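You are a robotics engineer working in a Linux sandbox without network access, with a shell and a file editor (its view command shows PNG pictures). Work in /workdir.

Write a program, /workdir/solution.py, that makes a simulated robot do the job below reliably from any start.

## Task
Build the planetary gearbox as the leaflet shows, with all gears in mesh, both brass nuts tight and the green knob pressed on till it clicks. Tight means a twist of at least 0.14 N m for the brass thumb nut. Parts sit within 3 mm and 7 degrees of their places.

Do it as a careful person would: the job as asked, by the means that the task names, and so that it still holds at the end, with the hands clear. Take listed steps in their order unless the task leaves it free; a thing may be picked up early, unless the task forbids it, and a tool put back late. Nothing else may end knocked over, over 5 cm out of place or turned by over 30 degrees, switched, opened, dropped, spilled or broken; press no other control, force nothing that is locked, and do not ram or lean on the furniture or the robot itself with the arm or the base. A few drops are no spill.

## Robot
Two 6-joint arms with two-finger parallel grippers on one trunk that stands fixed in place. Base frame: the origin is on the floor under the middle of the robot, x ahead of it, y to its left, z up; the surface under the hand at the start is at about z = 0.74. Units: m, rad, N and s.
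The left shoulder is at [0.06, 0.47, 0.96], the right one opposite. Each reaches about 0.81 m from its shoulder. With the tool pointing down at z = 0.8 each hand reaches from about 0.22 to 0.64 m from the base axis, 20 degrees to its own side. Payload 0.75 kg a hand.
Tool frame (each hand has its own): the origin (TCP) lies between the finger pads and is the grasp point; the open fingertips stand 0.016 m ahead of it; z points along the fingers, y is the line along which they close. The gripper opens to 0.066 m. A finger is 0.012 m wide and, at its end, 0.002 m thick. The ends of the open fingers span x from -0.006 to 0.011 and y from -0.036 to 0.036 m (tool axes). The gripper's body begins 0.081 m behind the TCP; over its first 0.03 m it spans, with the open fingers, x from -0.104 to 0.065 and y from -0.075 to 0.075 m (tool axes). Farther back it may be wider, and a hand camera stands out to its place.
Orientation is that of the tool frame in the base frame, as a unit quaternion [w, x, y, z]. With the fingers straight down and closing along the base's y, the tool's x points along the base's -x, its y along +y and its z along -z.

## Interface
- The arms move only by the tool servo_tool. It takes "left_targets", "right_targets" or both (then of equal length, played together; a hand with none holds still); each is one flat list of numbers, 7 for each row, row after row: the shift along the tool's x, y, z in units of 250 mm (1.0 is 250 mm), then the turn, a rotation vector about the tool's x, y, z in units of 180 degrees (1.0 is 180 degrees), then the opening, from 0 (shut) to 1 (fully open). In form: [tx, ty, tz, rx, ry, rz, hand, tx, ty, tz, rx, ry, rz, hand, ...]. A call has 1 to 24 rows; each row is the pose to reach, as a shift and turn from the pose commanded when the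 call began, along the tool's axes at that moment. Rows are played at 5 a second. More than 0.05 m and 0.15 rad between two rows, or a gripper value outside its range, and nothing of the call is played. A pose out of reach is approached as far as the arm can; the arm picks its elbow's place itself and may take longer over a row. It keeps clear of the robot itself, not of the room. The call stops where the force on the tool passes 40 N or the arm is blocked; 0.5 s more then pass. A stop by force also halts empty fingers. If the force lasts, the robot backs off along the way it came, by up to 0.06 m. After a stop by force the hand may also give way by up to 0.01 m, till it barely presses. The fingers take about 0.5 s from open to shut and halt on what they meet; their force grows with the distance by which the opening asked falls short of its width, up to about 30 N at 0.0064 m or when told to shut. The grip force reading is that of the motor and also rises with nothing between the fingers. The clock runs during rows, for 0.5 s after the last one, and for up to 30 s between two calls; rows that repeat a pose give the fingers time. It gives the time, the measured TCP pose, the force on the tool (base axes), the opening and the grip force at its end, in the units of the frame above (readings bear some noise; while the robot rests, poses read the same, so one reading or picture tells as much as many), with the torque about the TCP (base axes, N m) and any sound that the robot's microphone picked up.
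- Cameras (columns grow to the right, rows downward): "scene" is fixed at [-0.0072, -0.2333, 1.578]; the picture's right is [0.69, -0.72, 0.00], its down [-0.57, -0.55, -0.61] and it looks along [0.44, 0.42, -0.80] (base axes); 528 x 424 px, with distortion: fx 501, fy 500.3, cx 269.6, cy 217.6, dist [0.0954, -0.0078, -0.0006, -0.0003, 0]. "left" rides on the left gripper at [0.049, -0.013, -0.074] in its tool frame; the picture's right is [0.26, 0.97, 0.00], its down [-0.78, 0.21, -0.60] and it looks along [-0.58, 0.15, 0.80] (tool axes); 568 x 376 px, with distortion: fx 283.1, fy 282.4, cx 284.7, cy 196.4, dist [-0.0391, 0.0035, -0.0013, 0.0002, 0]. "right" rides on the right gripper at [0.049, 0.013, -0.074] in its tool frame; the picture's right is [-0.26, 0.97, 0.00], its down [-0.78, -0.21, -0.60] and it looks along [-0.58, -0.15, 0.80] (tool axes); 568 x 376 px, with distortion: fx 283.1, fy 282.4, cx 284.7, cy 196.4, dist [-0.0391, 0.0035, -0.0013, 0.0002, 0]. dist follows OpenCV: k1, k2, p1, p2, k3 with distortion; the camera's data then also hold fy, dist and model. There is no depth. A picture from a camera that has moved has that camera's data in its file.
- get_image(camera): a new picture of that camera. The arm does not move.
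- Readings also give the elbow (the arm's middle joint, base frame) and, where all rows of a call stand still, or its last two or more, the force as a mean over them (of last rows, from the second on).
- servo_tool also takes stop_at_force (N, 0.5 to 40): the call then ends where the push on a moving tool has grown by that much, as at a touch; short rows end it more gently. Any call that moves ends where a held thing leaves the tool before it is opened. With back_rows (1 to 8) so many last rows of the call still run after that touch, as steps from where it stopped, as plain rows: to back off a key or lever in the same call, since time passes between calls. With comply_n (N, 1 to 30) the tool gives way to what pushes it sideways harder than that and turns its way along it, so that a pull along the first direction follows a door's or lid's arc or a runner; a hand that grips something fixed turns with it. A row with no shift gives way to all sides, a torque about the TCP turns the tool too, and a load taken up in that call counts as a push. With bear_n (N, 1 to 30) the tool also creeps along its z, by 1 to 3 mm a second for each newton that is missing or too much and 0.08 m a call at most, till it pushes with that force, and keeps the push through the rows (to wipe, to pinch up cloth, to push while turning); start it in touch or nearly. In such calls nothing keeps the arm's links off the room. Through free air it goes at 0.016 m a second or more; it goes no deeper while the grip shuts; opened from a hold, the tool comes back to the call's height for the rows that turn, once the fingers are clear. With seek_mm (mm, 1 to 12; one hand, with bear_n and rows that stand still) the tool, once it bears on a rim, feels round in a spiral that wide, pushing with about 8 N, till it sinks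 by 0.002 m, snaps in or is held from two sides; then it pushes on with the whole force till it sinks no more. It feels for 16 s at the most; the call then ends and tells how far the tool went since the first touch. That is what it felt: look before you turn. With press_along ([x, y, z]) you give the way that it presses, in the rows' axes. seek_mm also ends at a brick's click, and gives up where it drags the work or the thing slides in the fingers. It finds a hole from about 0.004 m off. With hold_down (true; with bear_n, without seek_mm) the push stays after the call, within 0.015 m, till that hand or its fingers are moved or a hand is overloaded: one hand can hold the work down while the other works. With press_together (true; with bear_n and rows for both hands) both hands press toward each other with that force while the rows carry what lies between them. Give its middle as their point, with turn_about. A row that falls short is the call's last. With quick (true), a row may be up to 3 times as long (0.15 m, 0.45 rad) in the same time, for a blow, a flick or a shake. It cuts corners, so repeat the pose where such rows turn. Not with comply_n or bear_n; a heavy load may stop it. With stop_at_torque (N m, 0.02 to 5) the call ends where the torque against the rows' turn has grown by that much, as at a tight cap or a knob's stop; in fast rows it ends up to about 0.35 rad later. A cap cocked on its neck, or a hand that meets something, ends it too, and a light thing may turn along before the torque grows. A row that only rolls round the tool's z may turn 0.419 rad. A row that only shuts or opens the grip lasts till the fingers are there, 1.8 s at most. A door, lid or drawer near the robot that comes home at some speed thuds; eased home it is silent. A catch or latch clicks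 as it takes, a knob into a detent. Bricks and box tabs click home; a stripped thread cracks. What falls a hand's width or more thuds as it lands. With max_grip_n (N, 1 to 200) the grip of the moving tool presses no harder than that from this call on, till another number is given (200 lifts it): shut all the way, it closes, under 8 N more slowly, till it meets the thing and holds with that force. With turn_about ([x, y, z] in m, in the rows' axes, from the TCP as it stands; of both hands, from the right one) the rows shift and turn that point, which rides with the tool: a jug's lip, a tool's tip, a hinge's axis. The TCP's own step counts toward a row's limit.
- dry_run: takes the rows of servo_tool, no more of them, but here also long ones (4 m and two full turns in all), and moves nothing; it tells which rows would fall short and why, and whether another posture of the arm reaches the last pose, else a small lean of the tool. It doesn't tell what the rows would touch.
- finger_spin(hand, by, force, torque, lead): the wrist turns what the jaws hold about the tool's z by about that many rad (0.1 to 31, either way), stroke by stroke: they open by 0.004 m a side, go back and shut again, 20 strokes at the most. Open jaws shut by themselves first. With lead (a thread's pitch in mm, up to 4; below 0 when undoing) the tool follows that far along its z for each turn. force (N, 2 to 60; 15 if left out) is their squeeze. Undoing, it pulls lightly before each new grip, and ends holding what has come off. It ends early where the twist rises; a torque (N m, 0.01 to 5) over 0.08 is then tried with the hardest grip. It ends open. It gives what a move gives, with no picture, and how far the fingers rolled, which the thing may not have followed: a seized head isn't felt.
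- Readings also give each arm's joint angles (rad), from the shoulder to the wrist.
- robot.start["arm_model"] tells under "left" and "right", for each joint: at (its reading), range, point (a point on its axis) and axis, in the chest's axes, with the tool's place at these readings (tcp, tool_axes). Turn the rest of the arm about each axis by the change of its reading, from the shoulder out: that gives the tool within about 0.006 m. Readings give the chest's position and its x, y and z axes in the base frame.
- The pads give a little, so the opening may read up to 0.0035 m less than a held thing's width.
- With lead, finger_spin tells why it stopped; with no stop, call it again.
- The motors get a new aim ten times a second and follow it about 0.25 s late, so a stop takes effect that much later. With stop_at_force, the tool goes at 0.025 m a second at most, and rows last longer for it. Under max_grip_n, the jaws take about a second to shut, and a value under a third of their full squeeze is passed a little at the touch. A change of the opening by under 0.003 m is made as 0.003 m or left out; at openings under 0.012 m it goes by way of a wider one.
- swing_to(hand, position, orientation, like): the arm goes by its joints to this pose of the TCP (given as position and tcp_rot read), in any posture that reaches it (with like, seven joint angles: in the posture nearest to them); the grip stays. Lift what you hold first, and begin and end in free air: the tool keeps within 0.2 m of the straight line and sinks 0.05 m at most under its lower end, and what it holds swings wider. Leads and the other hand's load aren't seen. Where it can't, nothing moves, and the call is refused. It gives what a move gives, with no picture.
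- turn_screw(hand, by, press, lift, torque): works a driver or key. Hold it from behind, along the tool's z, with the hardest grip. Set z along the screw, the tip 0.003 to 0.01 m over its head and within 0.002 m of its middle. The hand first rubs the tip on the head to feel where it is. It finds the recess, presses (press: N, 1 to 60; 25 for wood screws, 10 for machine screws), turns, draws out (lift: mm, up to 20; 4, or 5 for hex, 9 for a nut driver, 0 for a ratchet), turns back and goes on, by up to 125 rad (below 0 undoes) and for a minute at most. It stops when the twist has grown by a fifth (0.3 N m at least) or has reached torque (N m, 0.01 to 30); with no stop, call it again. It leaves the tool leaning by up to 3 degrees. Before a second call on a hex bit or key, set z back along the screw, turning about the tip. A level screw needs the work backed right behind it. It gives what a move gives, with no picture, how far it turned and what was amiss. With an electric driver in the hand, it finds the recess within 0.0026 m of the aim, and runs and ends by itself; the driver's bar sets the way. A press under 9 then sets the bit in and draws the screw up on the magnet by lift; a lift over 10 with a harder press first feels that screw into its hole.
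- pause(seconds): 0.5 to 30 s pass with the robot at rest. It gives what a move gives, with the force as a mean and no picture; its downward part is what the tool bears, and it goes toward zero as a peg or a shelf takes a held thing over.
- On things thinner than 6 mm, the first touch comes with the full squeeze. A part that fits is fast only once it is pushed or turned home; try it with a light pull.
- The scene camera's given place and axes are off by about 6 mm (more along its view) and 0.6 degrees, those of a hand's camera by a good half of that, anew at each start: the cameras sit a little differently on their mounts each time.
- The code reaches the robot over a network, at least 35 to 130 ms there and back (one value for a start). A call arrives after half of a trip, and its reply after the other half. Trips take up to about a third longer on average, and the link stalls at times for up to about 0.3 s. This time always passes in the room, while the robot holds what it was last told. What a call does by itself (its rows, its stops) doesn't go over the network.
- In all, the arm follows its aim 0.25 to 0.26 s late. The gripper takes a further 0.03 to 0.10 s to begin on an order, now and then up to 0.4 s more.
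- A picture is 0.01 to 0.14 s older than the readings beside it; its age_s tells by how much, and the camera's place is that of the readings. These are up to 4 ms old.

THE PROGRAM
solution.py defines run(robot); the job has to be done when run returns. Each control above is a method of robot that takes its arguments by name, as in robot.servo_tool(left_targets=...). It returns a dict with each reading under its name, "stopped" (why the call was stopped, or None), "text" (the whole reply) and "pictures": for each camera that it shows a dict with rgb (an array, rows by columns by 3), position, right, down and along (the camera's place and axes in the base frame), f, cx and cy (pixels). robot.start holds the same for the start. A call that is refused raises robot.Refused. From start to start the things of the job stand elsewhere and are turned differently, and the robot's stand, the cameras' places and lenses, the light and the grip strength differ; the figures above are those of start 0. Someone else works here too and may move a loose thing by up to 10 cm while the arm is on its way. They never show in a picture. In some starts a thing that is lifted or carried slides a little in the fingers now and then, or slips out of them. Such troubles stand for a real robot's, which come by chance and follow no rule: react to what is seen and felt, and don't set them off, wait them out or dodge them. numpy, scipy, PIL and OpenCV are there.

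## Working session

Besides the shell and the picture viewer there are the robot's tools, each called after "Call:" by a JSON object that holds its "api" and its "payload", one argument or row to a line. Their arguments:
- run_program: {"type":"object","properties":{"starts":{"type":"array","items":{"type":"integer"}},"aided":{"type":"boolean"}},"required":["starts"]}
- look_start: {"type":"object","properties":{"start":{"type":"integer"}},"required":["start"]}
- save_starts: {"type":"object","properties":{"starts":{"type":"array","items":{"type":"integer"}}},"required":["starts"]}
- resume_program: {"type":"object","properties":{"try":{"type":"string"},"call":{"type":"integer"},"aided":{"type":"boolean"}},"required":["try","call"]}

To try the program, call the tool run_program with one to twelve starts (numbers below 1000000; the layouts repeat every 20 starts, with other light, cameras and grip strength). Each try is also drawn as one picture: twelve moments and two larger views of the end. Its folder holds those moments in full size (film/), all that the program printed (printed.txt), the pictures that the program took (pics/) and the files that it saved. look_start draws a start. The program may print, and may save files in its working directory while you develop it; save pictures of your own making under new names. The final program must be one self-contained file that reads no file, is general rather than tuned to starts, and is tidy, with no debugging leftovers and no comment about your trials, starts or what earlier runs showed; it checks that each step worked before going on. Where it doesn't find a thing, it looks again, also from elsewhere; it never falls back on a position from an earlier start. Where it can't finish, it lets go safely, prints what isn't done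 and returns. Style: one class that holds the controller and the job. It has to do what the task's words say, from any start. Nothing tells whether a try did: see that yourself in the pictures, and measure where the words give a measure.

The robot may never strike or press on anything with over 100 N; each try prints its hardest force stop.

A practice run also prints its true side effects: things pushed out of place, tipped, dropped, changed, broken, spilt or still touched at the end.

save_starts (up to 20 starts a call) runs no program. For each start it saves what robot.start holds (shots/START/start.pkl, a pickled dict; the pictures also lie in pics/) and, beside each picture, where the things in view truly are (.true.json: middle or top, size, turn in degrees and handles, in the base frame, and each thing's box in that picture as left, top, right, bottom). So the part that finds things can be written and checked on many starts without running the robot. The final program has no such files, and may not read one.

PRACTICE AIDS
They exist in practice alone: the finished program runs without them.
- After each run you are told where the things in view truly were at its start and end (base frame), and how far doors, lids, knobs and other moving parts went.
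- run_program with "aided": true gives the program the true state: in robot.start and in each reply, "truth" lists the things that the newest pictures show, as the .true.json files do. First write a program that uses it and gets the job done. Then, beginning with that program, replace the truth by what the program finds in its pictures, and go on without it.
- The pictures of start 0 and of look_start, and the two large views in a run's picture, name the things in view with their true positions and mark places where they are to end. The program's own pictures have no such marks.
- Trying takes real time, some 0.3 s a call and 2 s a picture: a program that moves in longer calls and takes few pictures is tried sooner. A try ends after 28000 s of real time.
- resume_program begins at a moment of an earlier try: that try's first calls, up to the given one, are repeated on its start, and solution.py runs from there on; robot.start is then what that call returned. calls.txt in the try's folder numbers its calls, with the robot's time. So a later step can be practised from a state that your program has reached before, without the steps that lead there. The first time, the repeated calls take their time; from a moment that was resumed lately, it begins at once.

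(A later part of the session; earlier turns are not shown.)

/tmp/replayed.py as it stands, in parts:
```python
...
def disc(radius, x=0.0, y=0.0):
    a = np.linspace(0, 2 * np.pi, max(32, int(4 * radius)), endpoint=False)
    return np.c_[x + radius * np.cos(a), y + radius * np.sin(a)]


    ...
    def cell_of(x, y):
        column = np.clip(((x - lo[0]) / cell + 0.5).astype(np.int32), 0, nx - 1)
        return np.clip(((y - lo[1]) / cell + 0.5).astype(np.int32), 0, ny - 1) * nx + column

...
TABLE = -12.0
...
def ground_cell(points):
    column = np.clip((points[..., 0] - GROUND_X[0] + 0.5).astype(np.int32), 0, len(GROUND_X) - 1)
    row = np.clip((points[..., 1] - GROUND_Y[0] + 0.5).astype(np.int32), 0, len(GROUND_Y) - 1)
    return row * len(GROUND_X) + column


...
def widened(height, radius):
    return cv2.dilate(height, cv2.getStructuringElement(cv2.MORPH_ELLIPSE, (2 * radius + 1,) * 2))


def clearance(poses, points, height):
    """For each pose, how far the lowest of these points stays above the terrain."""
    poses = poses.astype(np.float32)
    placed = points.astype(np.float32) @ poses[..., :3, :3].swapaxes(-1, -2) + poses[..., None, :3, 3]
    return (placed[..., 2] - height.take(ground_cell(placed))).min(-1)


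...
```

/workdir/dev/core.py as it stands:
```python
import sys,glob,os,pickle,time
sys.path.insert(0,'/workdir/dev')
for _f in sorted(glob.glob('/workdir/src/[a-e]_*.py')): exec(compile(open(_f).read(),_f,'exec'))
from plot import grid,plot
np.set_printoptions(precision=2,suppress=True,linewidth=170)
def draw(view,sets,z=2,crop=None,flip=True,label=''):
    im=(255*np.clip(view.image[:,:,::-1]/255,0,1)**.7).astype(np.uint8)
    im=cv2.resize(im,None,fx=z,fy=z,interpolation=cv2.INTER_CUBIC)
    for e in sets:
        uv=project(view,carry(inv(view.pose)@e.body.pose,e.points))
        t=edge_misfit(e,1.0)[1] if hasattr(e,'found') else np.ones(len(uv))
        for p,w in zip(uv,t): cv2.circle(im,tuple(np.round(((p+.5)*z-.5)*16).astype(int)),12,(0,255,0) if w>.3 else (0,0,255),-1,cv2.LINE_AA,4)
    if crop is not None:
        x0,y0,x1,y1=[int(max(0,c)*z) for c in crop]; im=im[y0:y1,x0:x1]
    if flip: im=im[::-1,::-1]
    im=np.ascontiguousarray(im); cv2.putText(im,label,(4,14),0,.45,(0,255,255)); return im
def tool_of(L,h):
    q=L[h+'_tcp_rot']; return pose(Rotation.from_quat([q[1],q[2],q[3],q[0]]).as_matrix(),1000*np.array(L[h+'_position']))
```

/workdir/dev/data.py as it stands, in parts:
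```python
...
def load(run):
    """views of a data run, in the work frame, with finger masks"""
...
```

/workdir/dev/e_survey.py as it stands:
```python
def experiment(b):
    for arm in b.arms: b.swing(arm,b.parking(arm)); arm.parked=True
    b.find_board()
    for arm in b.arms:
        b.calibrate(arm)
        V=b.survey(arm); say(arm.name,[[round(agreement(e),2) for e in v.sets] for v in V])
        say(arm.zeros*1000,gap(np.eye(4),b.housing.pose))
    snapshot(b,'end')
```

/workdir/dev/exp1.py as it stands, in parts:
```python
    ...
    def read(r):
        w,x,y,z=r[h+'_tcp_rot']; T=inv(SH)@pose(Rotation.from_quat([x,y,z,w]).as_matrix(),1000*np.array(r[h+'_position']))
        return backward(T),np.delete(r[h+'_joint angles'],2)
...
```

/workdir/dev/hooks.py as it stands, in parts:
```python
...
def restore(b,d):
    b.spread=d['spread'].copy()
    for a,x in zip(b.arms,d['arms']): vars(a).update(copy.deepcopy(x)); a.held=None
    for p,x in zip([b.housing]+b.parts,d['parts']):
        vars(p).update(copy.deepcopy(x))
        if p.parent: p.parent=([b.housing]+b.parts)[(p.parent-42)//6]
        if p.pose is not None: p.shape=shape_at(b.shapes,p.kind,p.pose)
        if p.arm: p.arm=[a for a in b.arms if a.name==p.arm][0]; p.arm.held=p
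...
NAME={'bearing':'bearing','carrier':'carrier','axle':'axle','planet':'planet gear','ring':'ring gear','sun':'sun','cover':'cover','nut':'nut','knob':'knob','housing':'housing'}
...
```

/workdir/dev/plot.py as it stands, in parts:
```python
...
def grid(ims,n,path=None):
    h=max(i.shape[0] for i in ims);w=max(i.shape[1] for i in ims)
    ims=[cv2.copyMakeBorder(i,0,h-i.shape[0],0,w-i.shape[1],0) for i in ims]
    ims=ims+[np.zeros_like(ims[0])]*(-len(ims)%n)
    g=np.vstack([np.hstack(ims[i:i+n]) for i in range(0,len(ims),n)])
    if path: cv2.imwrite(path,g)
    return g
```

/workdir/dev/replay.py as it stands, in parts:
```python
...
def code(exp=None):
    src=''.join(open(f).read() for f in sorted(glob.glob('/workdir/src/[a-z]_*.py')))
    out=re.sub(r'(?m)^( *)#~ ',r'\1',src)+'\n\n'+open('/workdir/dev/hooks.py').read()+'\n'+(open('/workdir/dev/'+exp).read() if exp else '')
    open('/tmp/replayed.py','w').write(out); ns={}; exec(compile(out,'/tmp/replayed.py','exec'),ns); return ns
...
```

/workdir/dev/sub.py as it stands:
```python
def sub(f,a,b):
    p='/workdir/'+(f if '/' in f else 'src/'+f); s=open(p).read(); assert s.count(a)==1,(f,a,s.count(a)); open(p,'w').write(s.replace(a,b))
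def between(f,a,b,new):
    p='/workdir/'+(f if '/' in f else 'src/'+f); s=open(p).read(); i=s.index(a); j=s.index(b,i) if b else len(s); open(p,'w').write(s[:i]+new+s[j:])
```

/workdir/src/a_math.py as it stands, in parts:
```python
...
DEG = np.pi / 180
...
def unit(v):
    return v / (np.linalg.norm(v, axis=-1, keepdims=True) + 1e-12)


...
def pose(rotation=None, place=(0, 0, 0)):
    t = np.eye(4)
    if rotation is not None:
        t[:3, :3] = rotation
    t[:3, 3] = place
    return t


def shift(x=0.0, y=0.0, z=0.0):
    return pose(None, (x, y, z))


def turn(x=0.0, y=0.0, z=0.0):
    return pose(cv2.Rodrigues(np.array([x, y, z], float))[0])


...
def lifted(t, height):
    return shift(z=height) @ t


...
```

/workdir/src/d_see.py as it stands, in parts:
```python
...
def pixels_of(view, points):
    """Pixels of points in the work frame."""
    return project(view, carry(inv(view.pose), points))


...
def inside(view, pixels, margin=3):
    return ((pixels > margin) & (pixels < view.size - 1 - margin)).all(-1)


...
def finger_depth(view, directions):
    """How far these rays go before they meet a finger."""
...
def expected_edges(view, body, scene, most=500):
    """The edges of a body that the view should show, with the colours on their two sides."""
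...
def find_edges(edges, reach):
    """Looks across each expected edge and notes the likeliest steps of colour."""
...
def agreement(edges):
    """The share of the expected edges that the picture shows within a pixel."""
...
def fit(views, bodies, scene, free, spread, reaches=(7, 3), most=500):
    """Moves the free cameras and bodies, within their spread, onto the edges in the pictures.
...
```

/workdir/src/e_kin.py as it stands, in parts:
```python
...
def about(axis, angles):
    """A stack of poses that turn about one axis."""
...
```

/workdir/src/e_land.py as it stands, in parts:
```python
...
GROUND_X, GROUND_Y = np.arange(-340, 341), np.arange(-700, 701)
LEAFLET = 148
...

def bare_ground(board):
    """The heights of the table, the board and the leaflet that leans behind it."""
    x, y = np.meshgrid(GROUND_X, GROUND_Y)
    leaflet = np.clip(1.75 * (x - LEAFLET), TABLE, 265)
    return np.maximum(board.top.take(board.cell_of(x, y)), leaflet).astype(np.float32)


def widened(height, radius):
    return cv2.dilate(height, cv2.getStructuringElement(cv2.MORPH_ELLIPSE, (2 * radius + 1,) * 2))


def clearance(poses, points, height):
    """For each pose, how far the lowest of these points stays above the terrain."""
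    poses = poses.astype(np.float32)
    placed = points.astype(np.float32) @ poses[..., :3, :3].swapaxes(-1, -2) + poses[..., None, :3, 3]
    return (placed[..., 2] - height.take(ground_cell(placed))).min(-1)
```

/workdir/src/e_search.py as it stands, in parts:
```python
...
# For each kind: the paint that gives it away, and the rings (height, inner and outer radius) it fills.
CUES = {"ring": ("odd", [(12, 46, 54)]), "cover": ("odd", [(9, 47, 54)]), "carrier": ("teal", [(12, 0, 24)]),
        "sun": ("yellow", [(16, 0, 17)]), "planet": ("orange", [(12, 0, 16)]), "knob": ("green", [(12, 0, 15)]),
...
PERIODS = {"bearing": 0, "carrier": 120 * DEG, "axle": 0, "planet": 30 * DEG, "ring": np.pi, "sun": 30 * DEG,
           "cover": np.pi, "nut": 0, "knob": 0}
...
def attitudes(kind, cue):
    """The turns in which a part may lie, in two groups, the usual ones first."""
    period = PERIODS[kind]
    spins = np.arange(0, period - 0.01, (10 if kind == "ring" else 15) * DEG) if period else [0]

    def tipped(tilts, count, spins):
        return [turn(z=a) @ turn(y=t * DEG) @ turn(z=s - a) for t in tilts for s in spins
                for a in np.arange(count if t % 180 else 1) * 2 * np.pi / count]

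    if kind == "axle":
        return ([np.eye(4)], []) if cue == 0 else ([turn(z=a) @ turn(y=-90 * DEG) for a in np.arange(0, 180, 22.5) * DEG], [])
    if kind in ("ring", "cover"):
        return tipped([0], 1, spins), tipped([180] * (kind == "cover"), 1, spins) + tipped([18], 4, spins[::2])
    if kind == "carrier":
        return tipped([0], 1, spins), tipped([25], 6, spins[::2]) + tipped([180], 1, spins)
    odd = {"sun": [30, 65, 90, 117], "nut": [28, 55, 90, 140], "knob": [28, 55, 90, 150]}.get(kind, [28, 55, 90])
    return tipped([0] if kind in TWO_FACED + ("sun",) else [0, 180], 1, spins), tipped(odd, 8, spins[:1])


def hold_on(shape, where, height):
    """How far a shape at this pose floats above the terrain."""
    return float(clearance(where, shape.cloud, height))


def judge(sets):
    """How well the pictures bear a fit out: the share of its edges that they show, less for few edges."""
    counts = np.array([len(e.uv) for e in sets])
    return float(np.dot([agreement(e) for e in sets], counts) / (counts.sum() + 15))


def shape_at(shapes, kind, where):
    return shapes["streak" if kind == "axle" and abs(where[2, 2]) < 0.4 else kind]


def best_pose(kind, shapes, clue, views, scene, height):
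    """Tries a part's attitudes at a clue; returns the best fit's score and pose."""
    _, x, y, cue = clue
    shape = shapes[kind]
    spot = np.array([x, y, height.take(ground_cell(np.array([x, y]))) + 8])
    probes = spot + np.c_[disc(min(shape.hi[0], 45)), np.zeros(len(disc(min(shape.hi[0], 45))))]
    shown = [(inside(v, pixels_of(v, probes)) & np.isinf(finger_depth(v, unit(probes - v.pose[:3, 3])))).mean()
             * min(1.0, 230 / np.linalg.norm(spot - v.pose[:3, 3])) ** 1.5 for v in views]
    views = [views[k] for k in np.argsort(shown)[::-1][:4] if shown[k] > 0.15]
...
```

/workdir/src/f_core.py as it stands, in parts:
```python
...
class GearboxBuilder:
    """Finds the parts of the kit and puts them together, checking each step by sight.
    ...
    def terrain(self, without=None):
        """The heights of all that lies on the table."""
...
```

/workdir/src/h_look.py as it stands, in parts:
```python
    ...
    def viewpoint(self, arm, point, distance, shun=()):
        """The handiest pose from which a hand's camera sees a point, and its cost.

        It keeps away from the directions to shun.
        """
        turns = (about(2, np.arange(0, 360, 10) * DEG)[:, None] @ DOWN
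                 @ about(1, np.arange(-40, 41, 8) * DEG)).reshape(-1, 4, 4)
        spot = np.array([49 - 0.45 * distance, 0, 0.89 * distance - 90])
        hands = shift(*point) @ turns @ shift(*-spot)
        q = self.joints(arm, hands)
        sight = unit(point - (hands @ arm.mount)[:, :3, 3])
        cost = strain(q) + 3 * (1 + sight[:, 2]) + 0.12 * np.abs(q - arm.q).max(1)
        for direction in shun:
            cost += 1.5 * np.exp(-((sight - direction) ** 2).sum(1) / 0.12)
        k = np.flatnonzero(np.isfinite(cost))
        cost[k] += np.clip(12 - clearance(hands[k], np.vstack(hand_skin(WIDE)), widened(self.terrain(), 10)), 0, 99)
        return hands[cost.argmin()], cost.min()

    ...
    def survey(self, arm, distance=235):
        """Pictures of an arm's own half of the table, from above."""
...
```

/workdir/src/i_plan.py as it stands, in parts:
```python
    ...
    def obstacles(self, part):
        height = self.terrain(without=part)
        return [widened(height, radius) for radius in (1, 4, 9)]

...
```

```bash
cd /workdir
PYTHONPATH=dev python - <<'EOF'
from sub import *
between('src/e_search.py','def hold_on(','def judge(','''def narrowed(height, radius):
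    return -widened(-height, radius)


def hold_on(shape, where, height):
    """How far a shape at this pose floats above the terrain."""
    return float(clearance(where, shape.cloud, height))


''')
s=open('src/e_search.py').read()
s=s[:s.index('def best_pose(')]+'''def trial(kind, shapes, where, views, scene, sigma, reaches):
    """Fits a part to the pictures, beginning at a pose; returns its score and pose."""
    body = Record(kind=kind, shape=shape_at(shapes, kind, where), pose=where)
    sets = fit(views, [body], scene + [body], [body], np.diag(sigma) ** 2, reaches, 110)[2]
    return judge(sets), body.pose


def best_pose(kind, shapes, clue, views, scene, height):
    """Tries a part's attitudes at a clue; returns the best fit's score and pose."""
    _, x, y, cue = clue
    shape, under, over = shapes[kind], narrowed(height, 2), widened(height, 2)
    spot = np.array([x, y, height.take(ground_cell(np.array([x, y]))) + 8])
    probes = spot + np.c_[disc(min(shape.hi[0], 45)), np.zeros(len(disc(min(shape.hi[0], 45))))]
    shown = [(inside(v, pixels_of(v, probes)) & np.isinf(finger_depth(v, unit(probes - v.pose[:3, 3])))).mean()
             * min(1.0, 230 / np.linalg.norm(spot - v.pose[:3, 3])) ** 1.5 for v in views]
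    views = [views[k] for k in np.argsort(shown)[::-1][:4] if shown[k] > 0.15]
    scene = [body for body in scene if body.kind == "board" or np.linalg.norm(body.pose[:2, 3] - spot[:2]) < 140]
    trials = []

    def attempt(where, views, reaches, turning):
        sigma = [4, 4, 3, turning, turning, 0.25 if PERIODS[kind] else 0]
        if kind == "axle":
            sigma = [4, 4, 0.5, 0.02, 0.02, 0] if cue == 0 else [0.5, 4, 4, 0.3, 0.02, 0]
        score, where = trial(kind, shapes, where, views, scene, sigma, reaches)
        afloat = max(0.0, hold_on(shape, where, over) - 1.5, -hold_on(shape, where, under) - 1.5)
        return score / (1 + (afloat / 5) ** 2) * (1 + 0.04 * where[2, 2]), where

    for group in attitudes(kind, cue):
        for attitude in group:
            where = shift(x, y) @ attitude @ shift(z=-shape.middle[2] * (0.75 if kind == "sun" else 1))
            high, low = (-hold_on(shape, where, floor) for floor in (height, narrowed(under, 3)))
            trials += [attempt(lifted(where, z), views[:2], (8, 4), 0.25) for z in [high] + [low] * (high - low > 7)]
        trials.sort(key=lambda found: -found[0])
        best = max((attempt(where, views, (4, 2.5), 0.1) for _, where in trials[:3]), key=lambda found: found[0])
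        if best[0] > 0.6:
            break
    return best


'''
s=s.replace("    shape, under, over = shapes[kind], narrowed(height, 2), widened(height, 2)\n","    shape, over, under, sunk = shapes[kind], widened(height, 2), narrowed(height, 2), narrowed(height, 5)\n").replace("(height, narrowed(under, 3))","(height, sunk)")
open('src/e_search.py','w').write(s)
EOF
grep -h "^  " summ.txt | cut -c3-27 | sort | uniq -c; sed -n 1,12p dev/mkviews.py; python dev/t16.py 100 101 102 104 105 107 108
```

```text
     20 black ball bearing       
     20 black gearbox housing    
     40 brass thumb nut          
     20 gearbox kit board        
     20 green drive knob         
     20 grey ring gear           
     60 orange planet gear       
     59 steel planet axle        
     20 teal planet carrier      
     20 white gearbox cover      
     20 yellow sun gear          
from replay import *
out={}
for d in sorted(glob.glob('/workdir/runs/010_*')):
    run=os.path.basename(d); ns=replay(run,'e_survey.py'); V=ns['VIEWS']; b=ns['B']; V=V[4:12]+V[15:23]
    truth={}
    for l in [ns['P'].start]+[l[2] for l in ns['P'].T['log']]:
        for t in l.get('truth') or []: truth[(t['name'],round(t['centre'][0],2),round(t['centre'][1],2))]=t
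    T=[]
    for t in truth.values():
        if not any(u['name']==t['name'] and np.linalg.norm(np.subtract(u['centre'],t['centre']))<.004 for u in T): T.append(t)
    H=[t for t in T if 'housing' in t['name']][0]['centre']
    for t in T: t['at']=1000*(np.array(t['centre'])-[H[0],H[1],.752])
100 floor 1.6
 ring [0.57 0.62 e0.6 t0/0 y-0] [0.67 0.15 x] cove [0.70 0.73 e1.1 t0/0 y-1] [0.38 0.01 x] carr [0.58 0.72 e12.7 t16/16 y2] sun [0.87 0.46 e0.5 t29/30] [0.41 0.07 x]
 plan [0.84 0.63 e0.9 t1/0] [0.87 0.63 e0.8 t0/0] [0.91 0.56 e0.7 t21/22] [0.08 0.07 x] knob [0.94 0.70 e0.8 t4/0] nut [0.93 0.69 e1.4 t3/0] [0.91 0.63 e0.1 t2/0]
 bear [0.78 0.64 e1.0 t5/0] [0.63 0.25 x] axle [0.77 0.59 e0.5 t1/0] [0.69 0.57 e0.5 t1/0] [0.74 0.55 e0.7 t1/0] [0.27 0.13 x] [0.38 0.12 x] [0.47 0.11 x] [0.51 0.10 x] [0.58 0.10 x] [0.42 0.09 x]
101 floor 1.5
 ring [0.54 0.45 e0.6 t0/0 y70] [0.68 0.07 x] cove [0.69 0.72 e0.8 t0/0 y-0] [0.30 0.12 x] carr [0.55 0.66 e13.7 t0/0 y-0] sun [0.82 0.58 e0.5 t1/0] [0.32 0.06 x]
 plan [0.86 0.64 e0.9 t1/0] [0.85 0.64 e1.0 t1/0] [0.89 0.60 e0.5 t0/0] [0.13 0.08 x] knob [0.92 0.65 e1.0 t26/24] nut [0.82 0.61 e1.0 t178/180] [0.85 0.60 e0.7 t51/51]
 bear [0.71 0.60 e1.0 t1/0] [0.56 0.28 x] axle [0.36 0.59 e0.6 t90/90] [0.33 0.56 e1.0 t92/90] [0.74 0.54 e0.6 t2/0] [0.42 0.30 x] [0.47 0.28 x] [0.62 0.14 x] [0.72 0.10 x] [0.47 0.09 x] [0.31 0.05 x]
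102 floor 1.7
 ring [0.60 0.59 e0.6 t0/0 y0] [0.69 0.10 x] cove [0.70 0.67 e0.7 t0/0 y0] [0.36 0.14 x] carr [0.59 0.69 e12.8 t16/15 y-0] sun [0.83 0.31 e0.9 t115/117] [0.36 0.06 x]
 plan [0.86 0.66 e1.1 t0/0] [0.86 0.65 e1.0 t0/0] [0.90 0.57 e0.7 t42/43] [0.10 0.11 x] knob [0.95 0.68 e0.6 t5/0] nut [0.91 0.70 e1.4 t3/0] [0.85 0.64 e1.3 t2/0]
 bear [0.81 0.53 e1.7 t4/0] [0.55 0.44 x] axle [0.80 0.64 e0.2 t1/0] [0.74 0.61 e0.7 t1/0] [0.38 0.48 e1.2 t90/90] [0.58 0.10 x] [0.40 0.10 x] [0.30 0.10 x] [0.35 0.08 x] [0.29 0.07 x] [0.38 0.06 x]
104 floor 1.7
 ring [0.56 0.53 e0.5 t0/0 y60] [0.67 0.08 x] cove [0.69 0.73 e0.5 t0/0 y0] [0.36 0.12 x] carr [0.61 0.73 e13.2 t21/21 y1] sun [0.77 0.48 e0.2 t1/0] [0.37 0.06 x]
 plan [0.88 0.59 e0.3 t0/0] [0.88 0.58 e0.8 t1/0] [0.85 0.58 e0.1 t1/0] knob [0.92 0.67 e0.0 t43/43] nut [0.91 0.57 e1.3 t4/0] [0.74 0.56 e0.9 t6/0]
 bear [0.80 0.62 e0.5 t1/0] [0.61 0.09 x] axle [0.78 0.64 e1.0 t1/0] [0.64 0.52 e0.3 t1/0] [0.48 0.49 e1.1 t1/0] [0.46 0.19 e7.3 t88/0] [0.35 0.16 x] [0.61 0.14 x] [0.50 0.13 x] [0.40 0.09 x] [0.35 0.04 x]
105 floor 1.7
 ring [0.62 0.23 e5.4 t6/0 y71] [0.65 0.10 x] cove [0.68 0.68 e1.1 t0/0 y-0] [0.36 0.13 x] carr [0.54 0.61 e1.0 t0/0 y0] sun [0.84 0.54 e1.2 t0/0] [0.31 0.07 x]
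 plan [0.86 0.65 e0.8 t1/0] [0.85 0.63 e0.9 t0/0] [0.86 0.56 e0.2 t1/0] [0.10 0.07 x] knob [0.96 0.67 e0.9 t4/0] nut [0.87 0.63 e0.6 t179/180] [0.72 0.54 e0.8 t4/0]
 bear [0.89 0.59 e0.8 t3/0] [0.58 0.27 x] axle [0.80 0.54 e0.9 t1/0] [0.52 0.53 e0.6 t3/0] [0.74 0.51 e0.4 t1/0] [0.45 0.29 x] [0.44 0.16 e2.5 t93/0] [0.56 0.11 x] [0.55 0.09 x] [0.68 0.09 x] [0.33 0.06 x]
107 floor 1.6
 ring [0.56 0.23 x] [0.64 0.17 x] cove [0.64 0.68 e1.0 t0/0 y0] [0.40 0.03 x] carr [0.56 0.69 e13.2 t20/19 y-0] sun [0.81 0.53 e0.5 t1/0] [0.37 0.09 x]
 plan [0.88 0.65 e0.4 t0/0] [0.87 0.64 e1.1 t0/0] [0.84 0.62 e0.8 t1/0] [0.19 0.12 x] knob [0.96 0.70 e0.6 t5/0] nut [0.90 0.64 e1.4 t2/0] [0.92 0.63 e0.8 t31/33]
 bear [0.82 0.57 e1.0 t3/0] [0.67 0.34 x] axle [0.69 0.61 e0.1 t1/0] [0.78 0.60 e0.7 t0/0] [0.50 0.41 e0.8 t89/89] [0.32 0.38 x] [0.56 0.13 x] [0.60 0.11 x] [0.30 0.07 x] [0.36 0.03 x] [0.30 0.02 x]
108 floor 1.7
 ring [0.59 0.44 e0.5 t0/0 y40] [0.57 0.10 x] cove [0.59 0.40 e0.9 t0/0 y90] [0.39 0.03 x] carr [0.56 0.59 e1.0 t1/0 y0] sun [0.79 0.46 e0.5 t1/0] [0.38 0.07 x]
 plan [0.91 0.61 e1.0 t1/0] [0.87 0.60 e0.8 t0/0] [0.92 0.60 e0.3 t29/29] [0.12 0.06 x] knob [0.93 0.64 e0.9 t32/31] nut [0.92 0.58 e0.8 t3/0] [0.79 0.42 e0.6 t63/58]
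 bear [0.80 0.52 e0.6 t8/0] [0.59 0.14 x] axle [0.83 0.52 e1.4 t4/0] [0.79 0.47 e0.9 t1/0] [0.81 0.46 e0.4 t2/0] [0.53 0.19 x] [0.66 0.11 x] [0.67 0.11 x] [0.55 0.10 e6.5 t86/0] [0.52 0.09 x] [0.56 0.08 x]
```

```bash
cd /workdir && PYTHONPATH=dev python - <<'EOF'
from sub import *
f='src/e_search.py'
sub(f,'''(10 if kind == "ring" else 15) * DEG)''','''(7.5 if kind == "ring" else 15) * DEG)''')
sub(f,'''            trials += [attempt(lifted(where, z), views[:2], (8, 4), 0.25) for z in [high] + [low] * (high - low > 7)]
''','''            trials += [attempt(lifted(where, z), views[:2], (8, 4), 0.03 if abs(where[2, 2]) > 0.99 else 0.25)
                       for z in [high] + [low] * (high - low > 7)]
''')
sub(f,'''        if best[0] > 0.6:
''','''        if kind in ("ring", "cover"):
            best = attempt(find_ears(kind, shapes, best[1], views, scene), views, (4, 2.5), 0.1)
        if best[0] > 0.6:
''')
sub(f,'''def best_pose(''','''def find_ears(kind, shapes, where, views, scene):
    """Turns a ring or a cover by whole teeth or spokes till its ears lie where the pictures show them."""
    def shown(where):
        body, total = Record(shape=shapes["ears of " + kind], pose=where), 0.0
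        for view in views:
            edges = expected_edges(view, body, scene + [body, Record(shape=shapes[kind], pose=where)], 200)
            if len(edges.uv) >= 6:
                total += (agreement(find_edges(edges, 3)) - 0.15) * len(edges.uv)
        return total

    return max(where @ about(2, np.arange(0, 180, 10 if kind == "ring" else 90) * DEG), key=shown)


def best_pose(''')
s=open(f).read()
s=s.replace('''        body, total = Record(shape=shapes["ears of " + kind], pose=where), 0.0
        for view in views:
            edges = expected_edges(view, body, scene + [body, Record(shape=shapes[kind], pose=where)], 200)
            if len(edges.uv) >= 6:
                total += (agreement(find_edges(edges, 3)) - 0.15) * len(edges.uv)
        return total
''','''        body, total = Record(shape=shapes[kind], pose=where), 0.0
        for view in views:
            edges = expected_edges(view, body, scene + [body], 400)
            if len(edges.uv) >= 6:
                edges = find_edges(edges, 3)
                near = (edges.weight * np.exp(-0.3 * edges.found ** 2)).max(1)
                total += (near - 0.15)[np.abs(edges.points[:, 1]) > 55].sum()
        return total
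''')
open(f,'w').write(s)
sub(f,'''CUES = {"ring": ("odd", [(12, 46, 54)]), "cover": ("odd", [(9, 47, 54)]), ''','''CUES = {"cover": ("odd", [(9, 47, 54)]), "ring": ("odd", [(12, 46, 54)]), ''')
EOF
python dev/t16.py 100 101 102 103 104 105 106 107 108 109 | grep -v "plan\|bear" | cut -c1-150
```

```text
100 floor 1.5
 cove [0.70 0.74 e1.0 t0/0 y-1] [0.58 0.30 x] ring [0.57 0.62 e0.6 t0/0 y-0] [0.43 0.02 x] carr [0.58 0.71 e12.7 t16/16 y2] sun [0.87 0.46 e0.5 t29/30
101 floor 1.5
 cove [0.69 0.72 e0.8 t0/0 y-0] [0.57 0.23 x] ring [0.54 0.57 e0.6 t0/0 y-0] [0.24 0.14 x] carr [0.55 0.66 e13.7 t0/0 y-0] sun [0.82 0.58 e0.5 t1/0] [
102 floor 1.5
 cove [0.70 0.67 e0.7 t0/0 y0] [0.59 0.30 x] ring [0.60 0.59 e0.5 t0/0 y0] [0.40 0.01 x] carr [0.59 0.69 e12.8 t16/15 y-0] sun [0.83 0.31 e0.9 t115/11
103 floor 1.6
 cove [0.70 0.74 e0.8 t0/0 y-0] [0.59 0.30 x] ring [0.59 0.65 e0.8 t0/0 y-0] [0.36 0.04 x] carr [0.53 0.65 e13.4 t9/9 y-0] sun [0.84 0.56 e0.4 t1/0] [
104 floor 1.5
 cove [0.69 0.73 e0.5 t0/0 y0] [0.57 0.30 x] ring [0.56 0.34 e0.5 t0/0 y-0] [0.23 0.01 x] carr [0.61 0.73 e13.2 t21/21 y1] sun [0.77 0.48 e0.2 t1/0] [
105 floor 1.4
 cove [0.68 0.68 e1.1 t0/0 y-0] [0.63 0.18 x] ring [0.62 0.01 e4.0 t4/0 y-4] [0.35 0.00 x] carr [0.54 0.61 e1.0 t0/0 y0] sun [0.84 0.54 e1.2 t0/0] [0.
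106 floor 1.5
 cove [0.72 0.70 e1.1 t0/0 y-0] [0.59 0.29 x] ring [0.58 0.63 e0.4 t0/0 y-0] [0.33 0.23 x] carr [0.63 0.70 e13.5 t37/37 y1] sun [0.83 0.56 e0.5 t0/0] 
107 floor 1.6
 cove [0.64 0.69 e1.0 t0/0 y0] [0.57 0.21 x] ring [0.56 0.63 e0.4 t0/0 y-0] [0.40 0.11 x] carr [0.56 0.68 e13.2 t20/19 y-0] sun [0.81 0.53 e0.5 t1/0] 
108 floor 1.5
 cove [0.61 0.02 x] [0.59 0.02 e0.9 t0/0 y-0] ring [0.38 0.01 x] [0.57 0.00 x] carr [0.56 0.59 e1.0 t1/0 y0] sun [0.79 0.46 e0.5 t1/0] [0.38 0.07 x]
109 floor 1.5
 cove [0.69 0.71 e0.6 t0/0 y0] [0.60 0.28 x] ring [0.59 0.61 e0.8 t0/0 y-0] [0.35 0.04 x] carr [0.55 0.72 e0.2 t8/8 y-0] sun [0.73 0.45 e1.1 t90/90] [
```

```bash
cd /workdir && cat > dev/t22.py <<'EOF'
from replay import *
ns=code(); globals().update({k:v for k,v in ns.items() if k not in('run','print')})
from core import draw
D=pickle.load(open('dev/survey.pkl','rb'))
class R: start=pickle.load(open('runs/010_start100/tape.pkl','rb'))['start']
b=GearboxBuilder(R); ims=[]
for run,kind in (('105','ring'),('108','cover'),('108','ring'),('104','ring')):
    d=D['010_start'+run]; V=[Record(**v) for v in d['views']]; restore(b,d['snap'])
    t=[t for t in d['truth'] if NAME[kind] in t['name']][0]
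    w=shift(*t['at'][:2],t['at'][2]-b.shapes[kind].middle[2])@turn(z=(t['yaw']+90)*DEG); body=Record(kind=kind,shape=b.shapes[kind],pose=w)
    print(run,kind,t['at'],t['tilt'],t['yaw'],hold_on(body.shape,w,b.terrain()))
    S=[]
    for v in V:
        v.image=v.image.astype(np.float32); e=expected_edges(v,body,b.scene()+[body],300)
        if len(e.uv)>20: S.append((len(e.uv),v,find_edges(e,3)))
    S.sort(key=lambda s:-s[0]); print([(s[0],round(agreement(s[2]),2)) for s in S])
    ims.append(draw(S[0][1],[S[0][2]],1))
grid(ims,2,'v/a.png')
EOF
python dev/t22.py
```

```text
105 ring [102. 195.   7.] 0 177.0 -43.75
[(311, 0.5), (310, 0.69), (253, 0.6), (189, 0.63), (75, 0.53)]
108 cover [  99. -153.    6.] 0 180.0 -39.0
[(333, 0.65), (297, 0.55), (297, 0.67), (296, 0.58), (273, 0.63), (182, 0.52), (176, 0.62), (140, 0.63), (82, 0.58)]
108 ring [ 97. 151.   7.] 0 -176.0 -35.0
[(313, 0.53), (297, 0.55), (293, 0.61), (273, 0.56), (256, 0.65), (233, 0.49), (119, 0.64), (82, 0.55), (21, 0.53)]
104 ring [ 88. 204.   7.] 0 155.0 -10.5
[(317, 0.67), (312, 0.55), (311, 0.62), (240, 0.63), (213, 0.7), (117, 0.7), (82, 0.6), (66, 0.72)]
```

```bash
cd /workdir && PYTHONPATH=dev python - <<'EOF'
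from sub import *
f='src/e_land.py'
between(f,'def bare_ground(','def clearance(','''def bare_ground(board):
    """The heights of the table and the board."""
    return np.maximum(board.top.take(board.cell_of(*np.meshgrid(GROUND_X, GROUND_Y))), TABLE).astype(np.float32)


def widened(height, radius):
    return cv2.dilate(height, cv2.getStructuringElement(cv2.MORPH_ELLIPSE, (2 * radius + 1,) * 2))


def narrowed(height, radius):
    return -widened(-height, radius)


def fenced(height, radius):
    """A terrain with a margin round everything, and with the leaflet that leans behind the board."""
    return widened(np.maximum(height, np.clip(1.75 * (GROUND_X - LEAFLET), TABLE, 265).astype(np.float32)), radius)


''')
sub('src/e_search.py','''def narrowed(height, radius):
    return -widened(-height, radius)


''','')
sub('src/g_move.py','widened(self.terrain(), 10)','fenced(self.terrain(), 10)')
sub('src/h_look.py','widened(self.terrain(), 10)','fenced(self.terrain(), 10)')
sub('src/i_plan.py','[widened(height, radius) for','[fenced(height, radius) for')
EOF
python dev/t16.py 104 105 108 | grep -v "plan\|bear" | cut -c1-150
```

```text
104 floor 1.4
 cove [0.69 0.73 e0.5 t0/0 y0] [0.56 0.26 x] ring [0.55 0.66 e0.5 t0/0 y-0] [0.23 0.03 x] carr [0.61 0.73 e13.2 t21/21 y1] sun [0.77 0.48 e0.2 t1/0] [
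105 floor 1.5
 cove [0.67 0.68 e1.1 t0/0 y-0] [0.62 0.23 x] ring [0.61 0.65 e0.4 t0/0 y-0] [0.35 0.07 x] carr [0.54 0.61 e1.0 t0/0 y0] sun [0.84 0.54 e1.2 t0/0] [0.
108 floor 1.5
 cove [0.58 0.71 e0.8 t0/0 y-0] [0.60 0.21 x] ring [0.59 0.58 e0.4 t0/0 y0] [0.38 0.06 x] carr [0.56 0.59 e1.0 t1/0 y0] sun [0.79 0.46 e0.5 t1/0] [0.3
```

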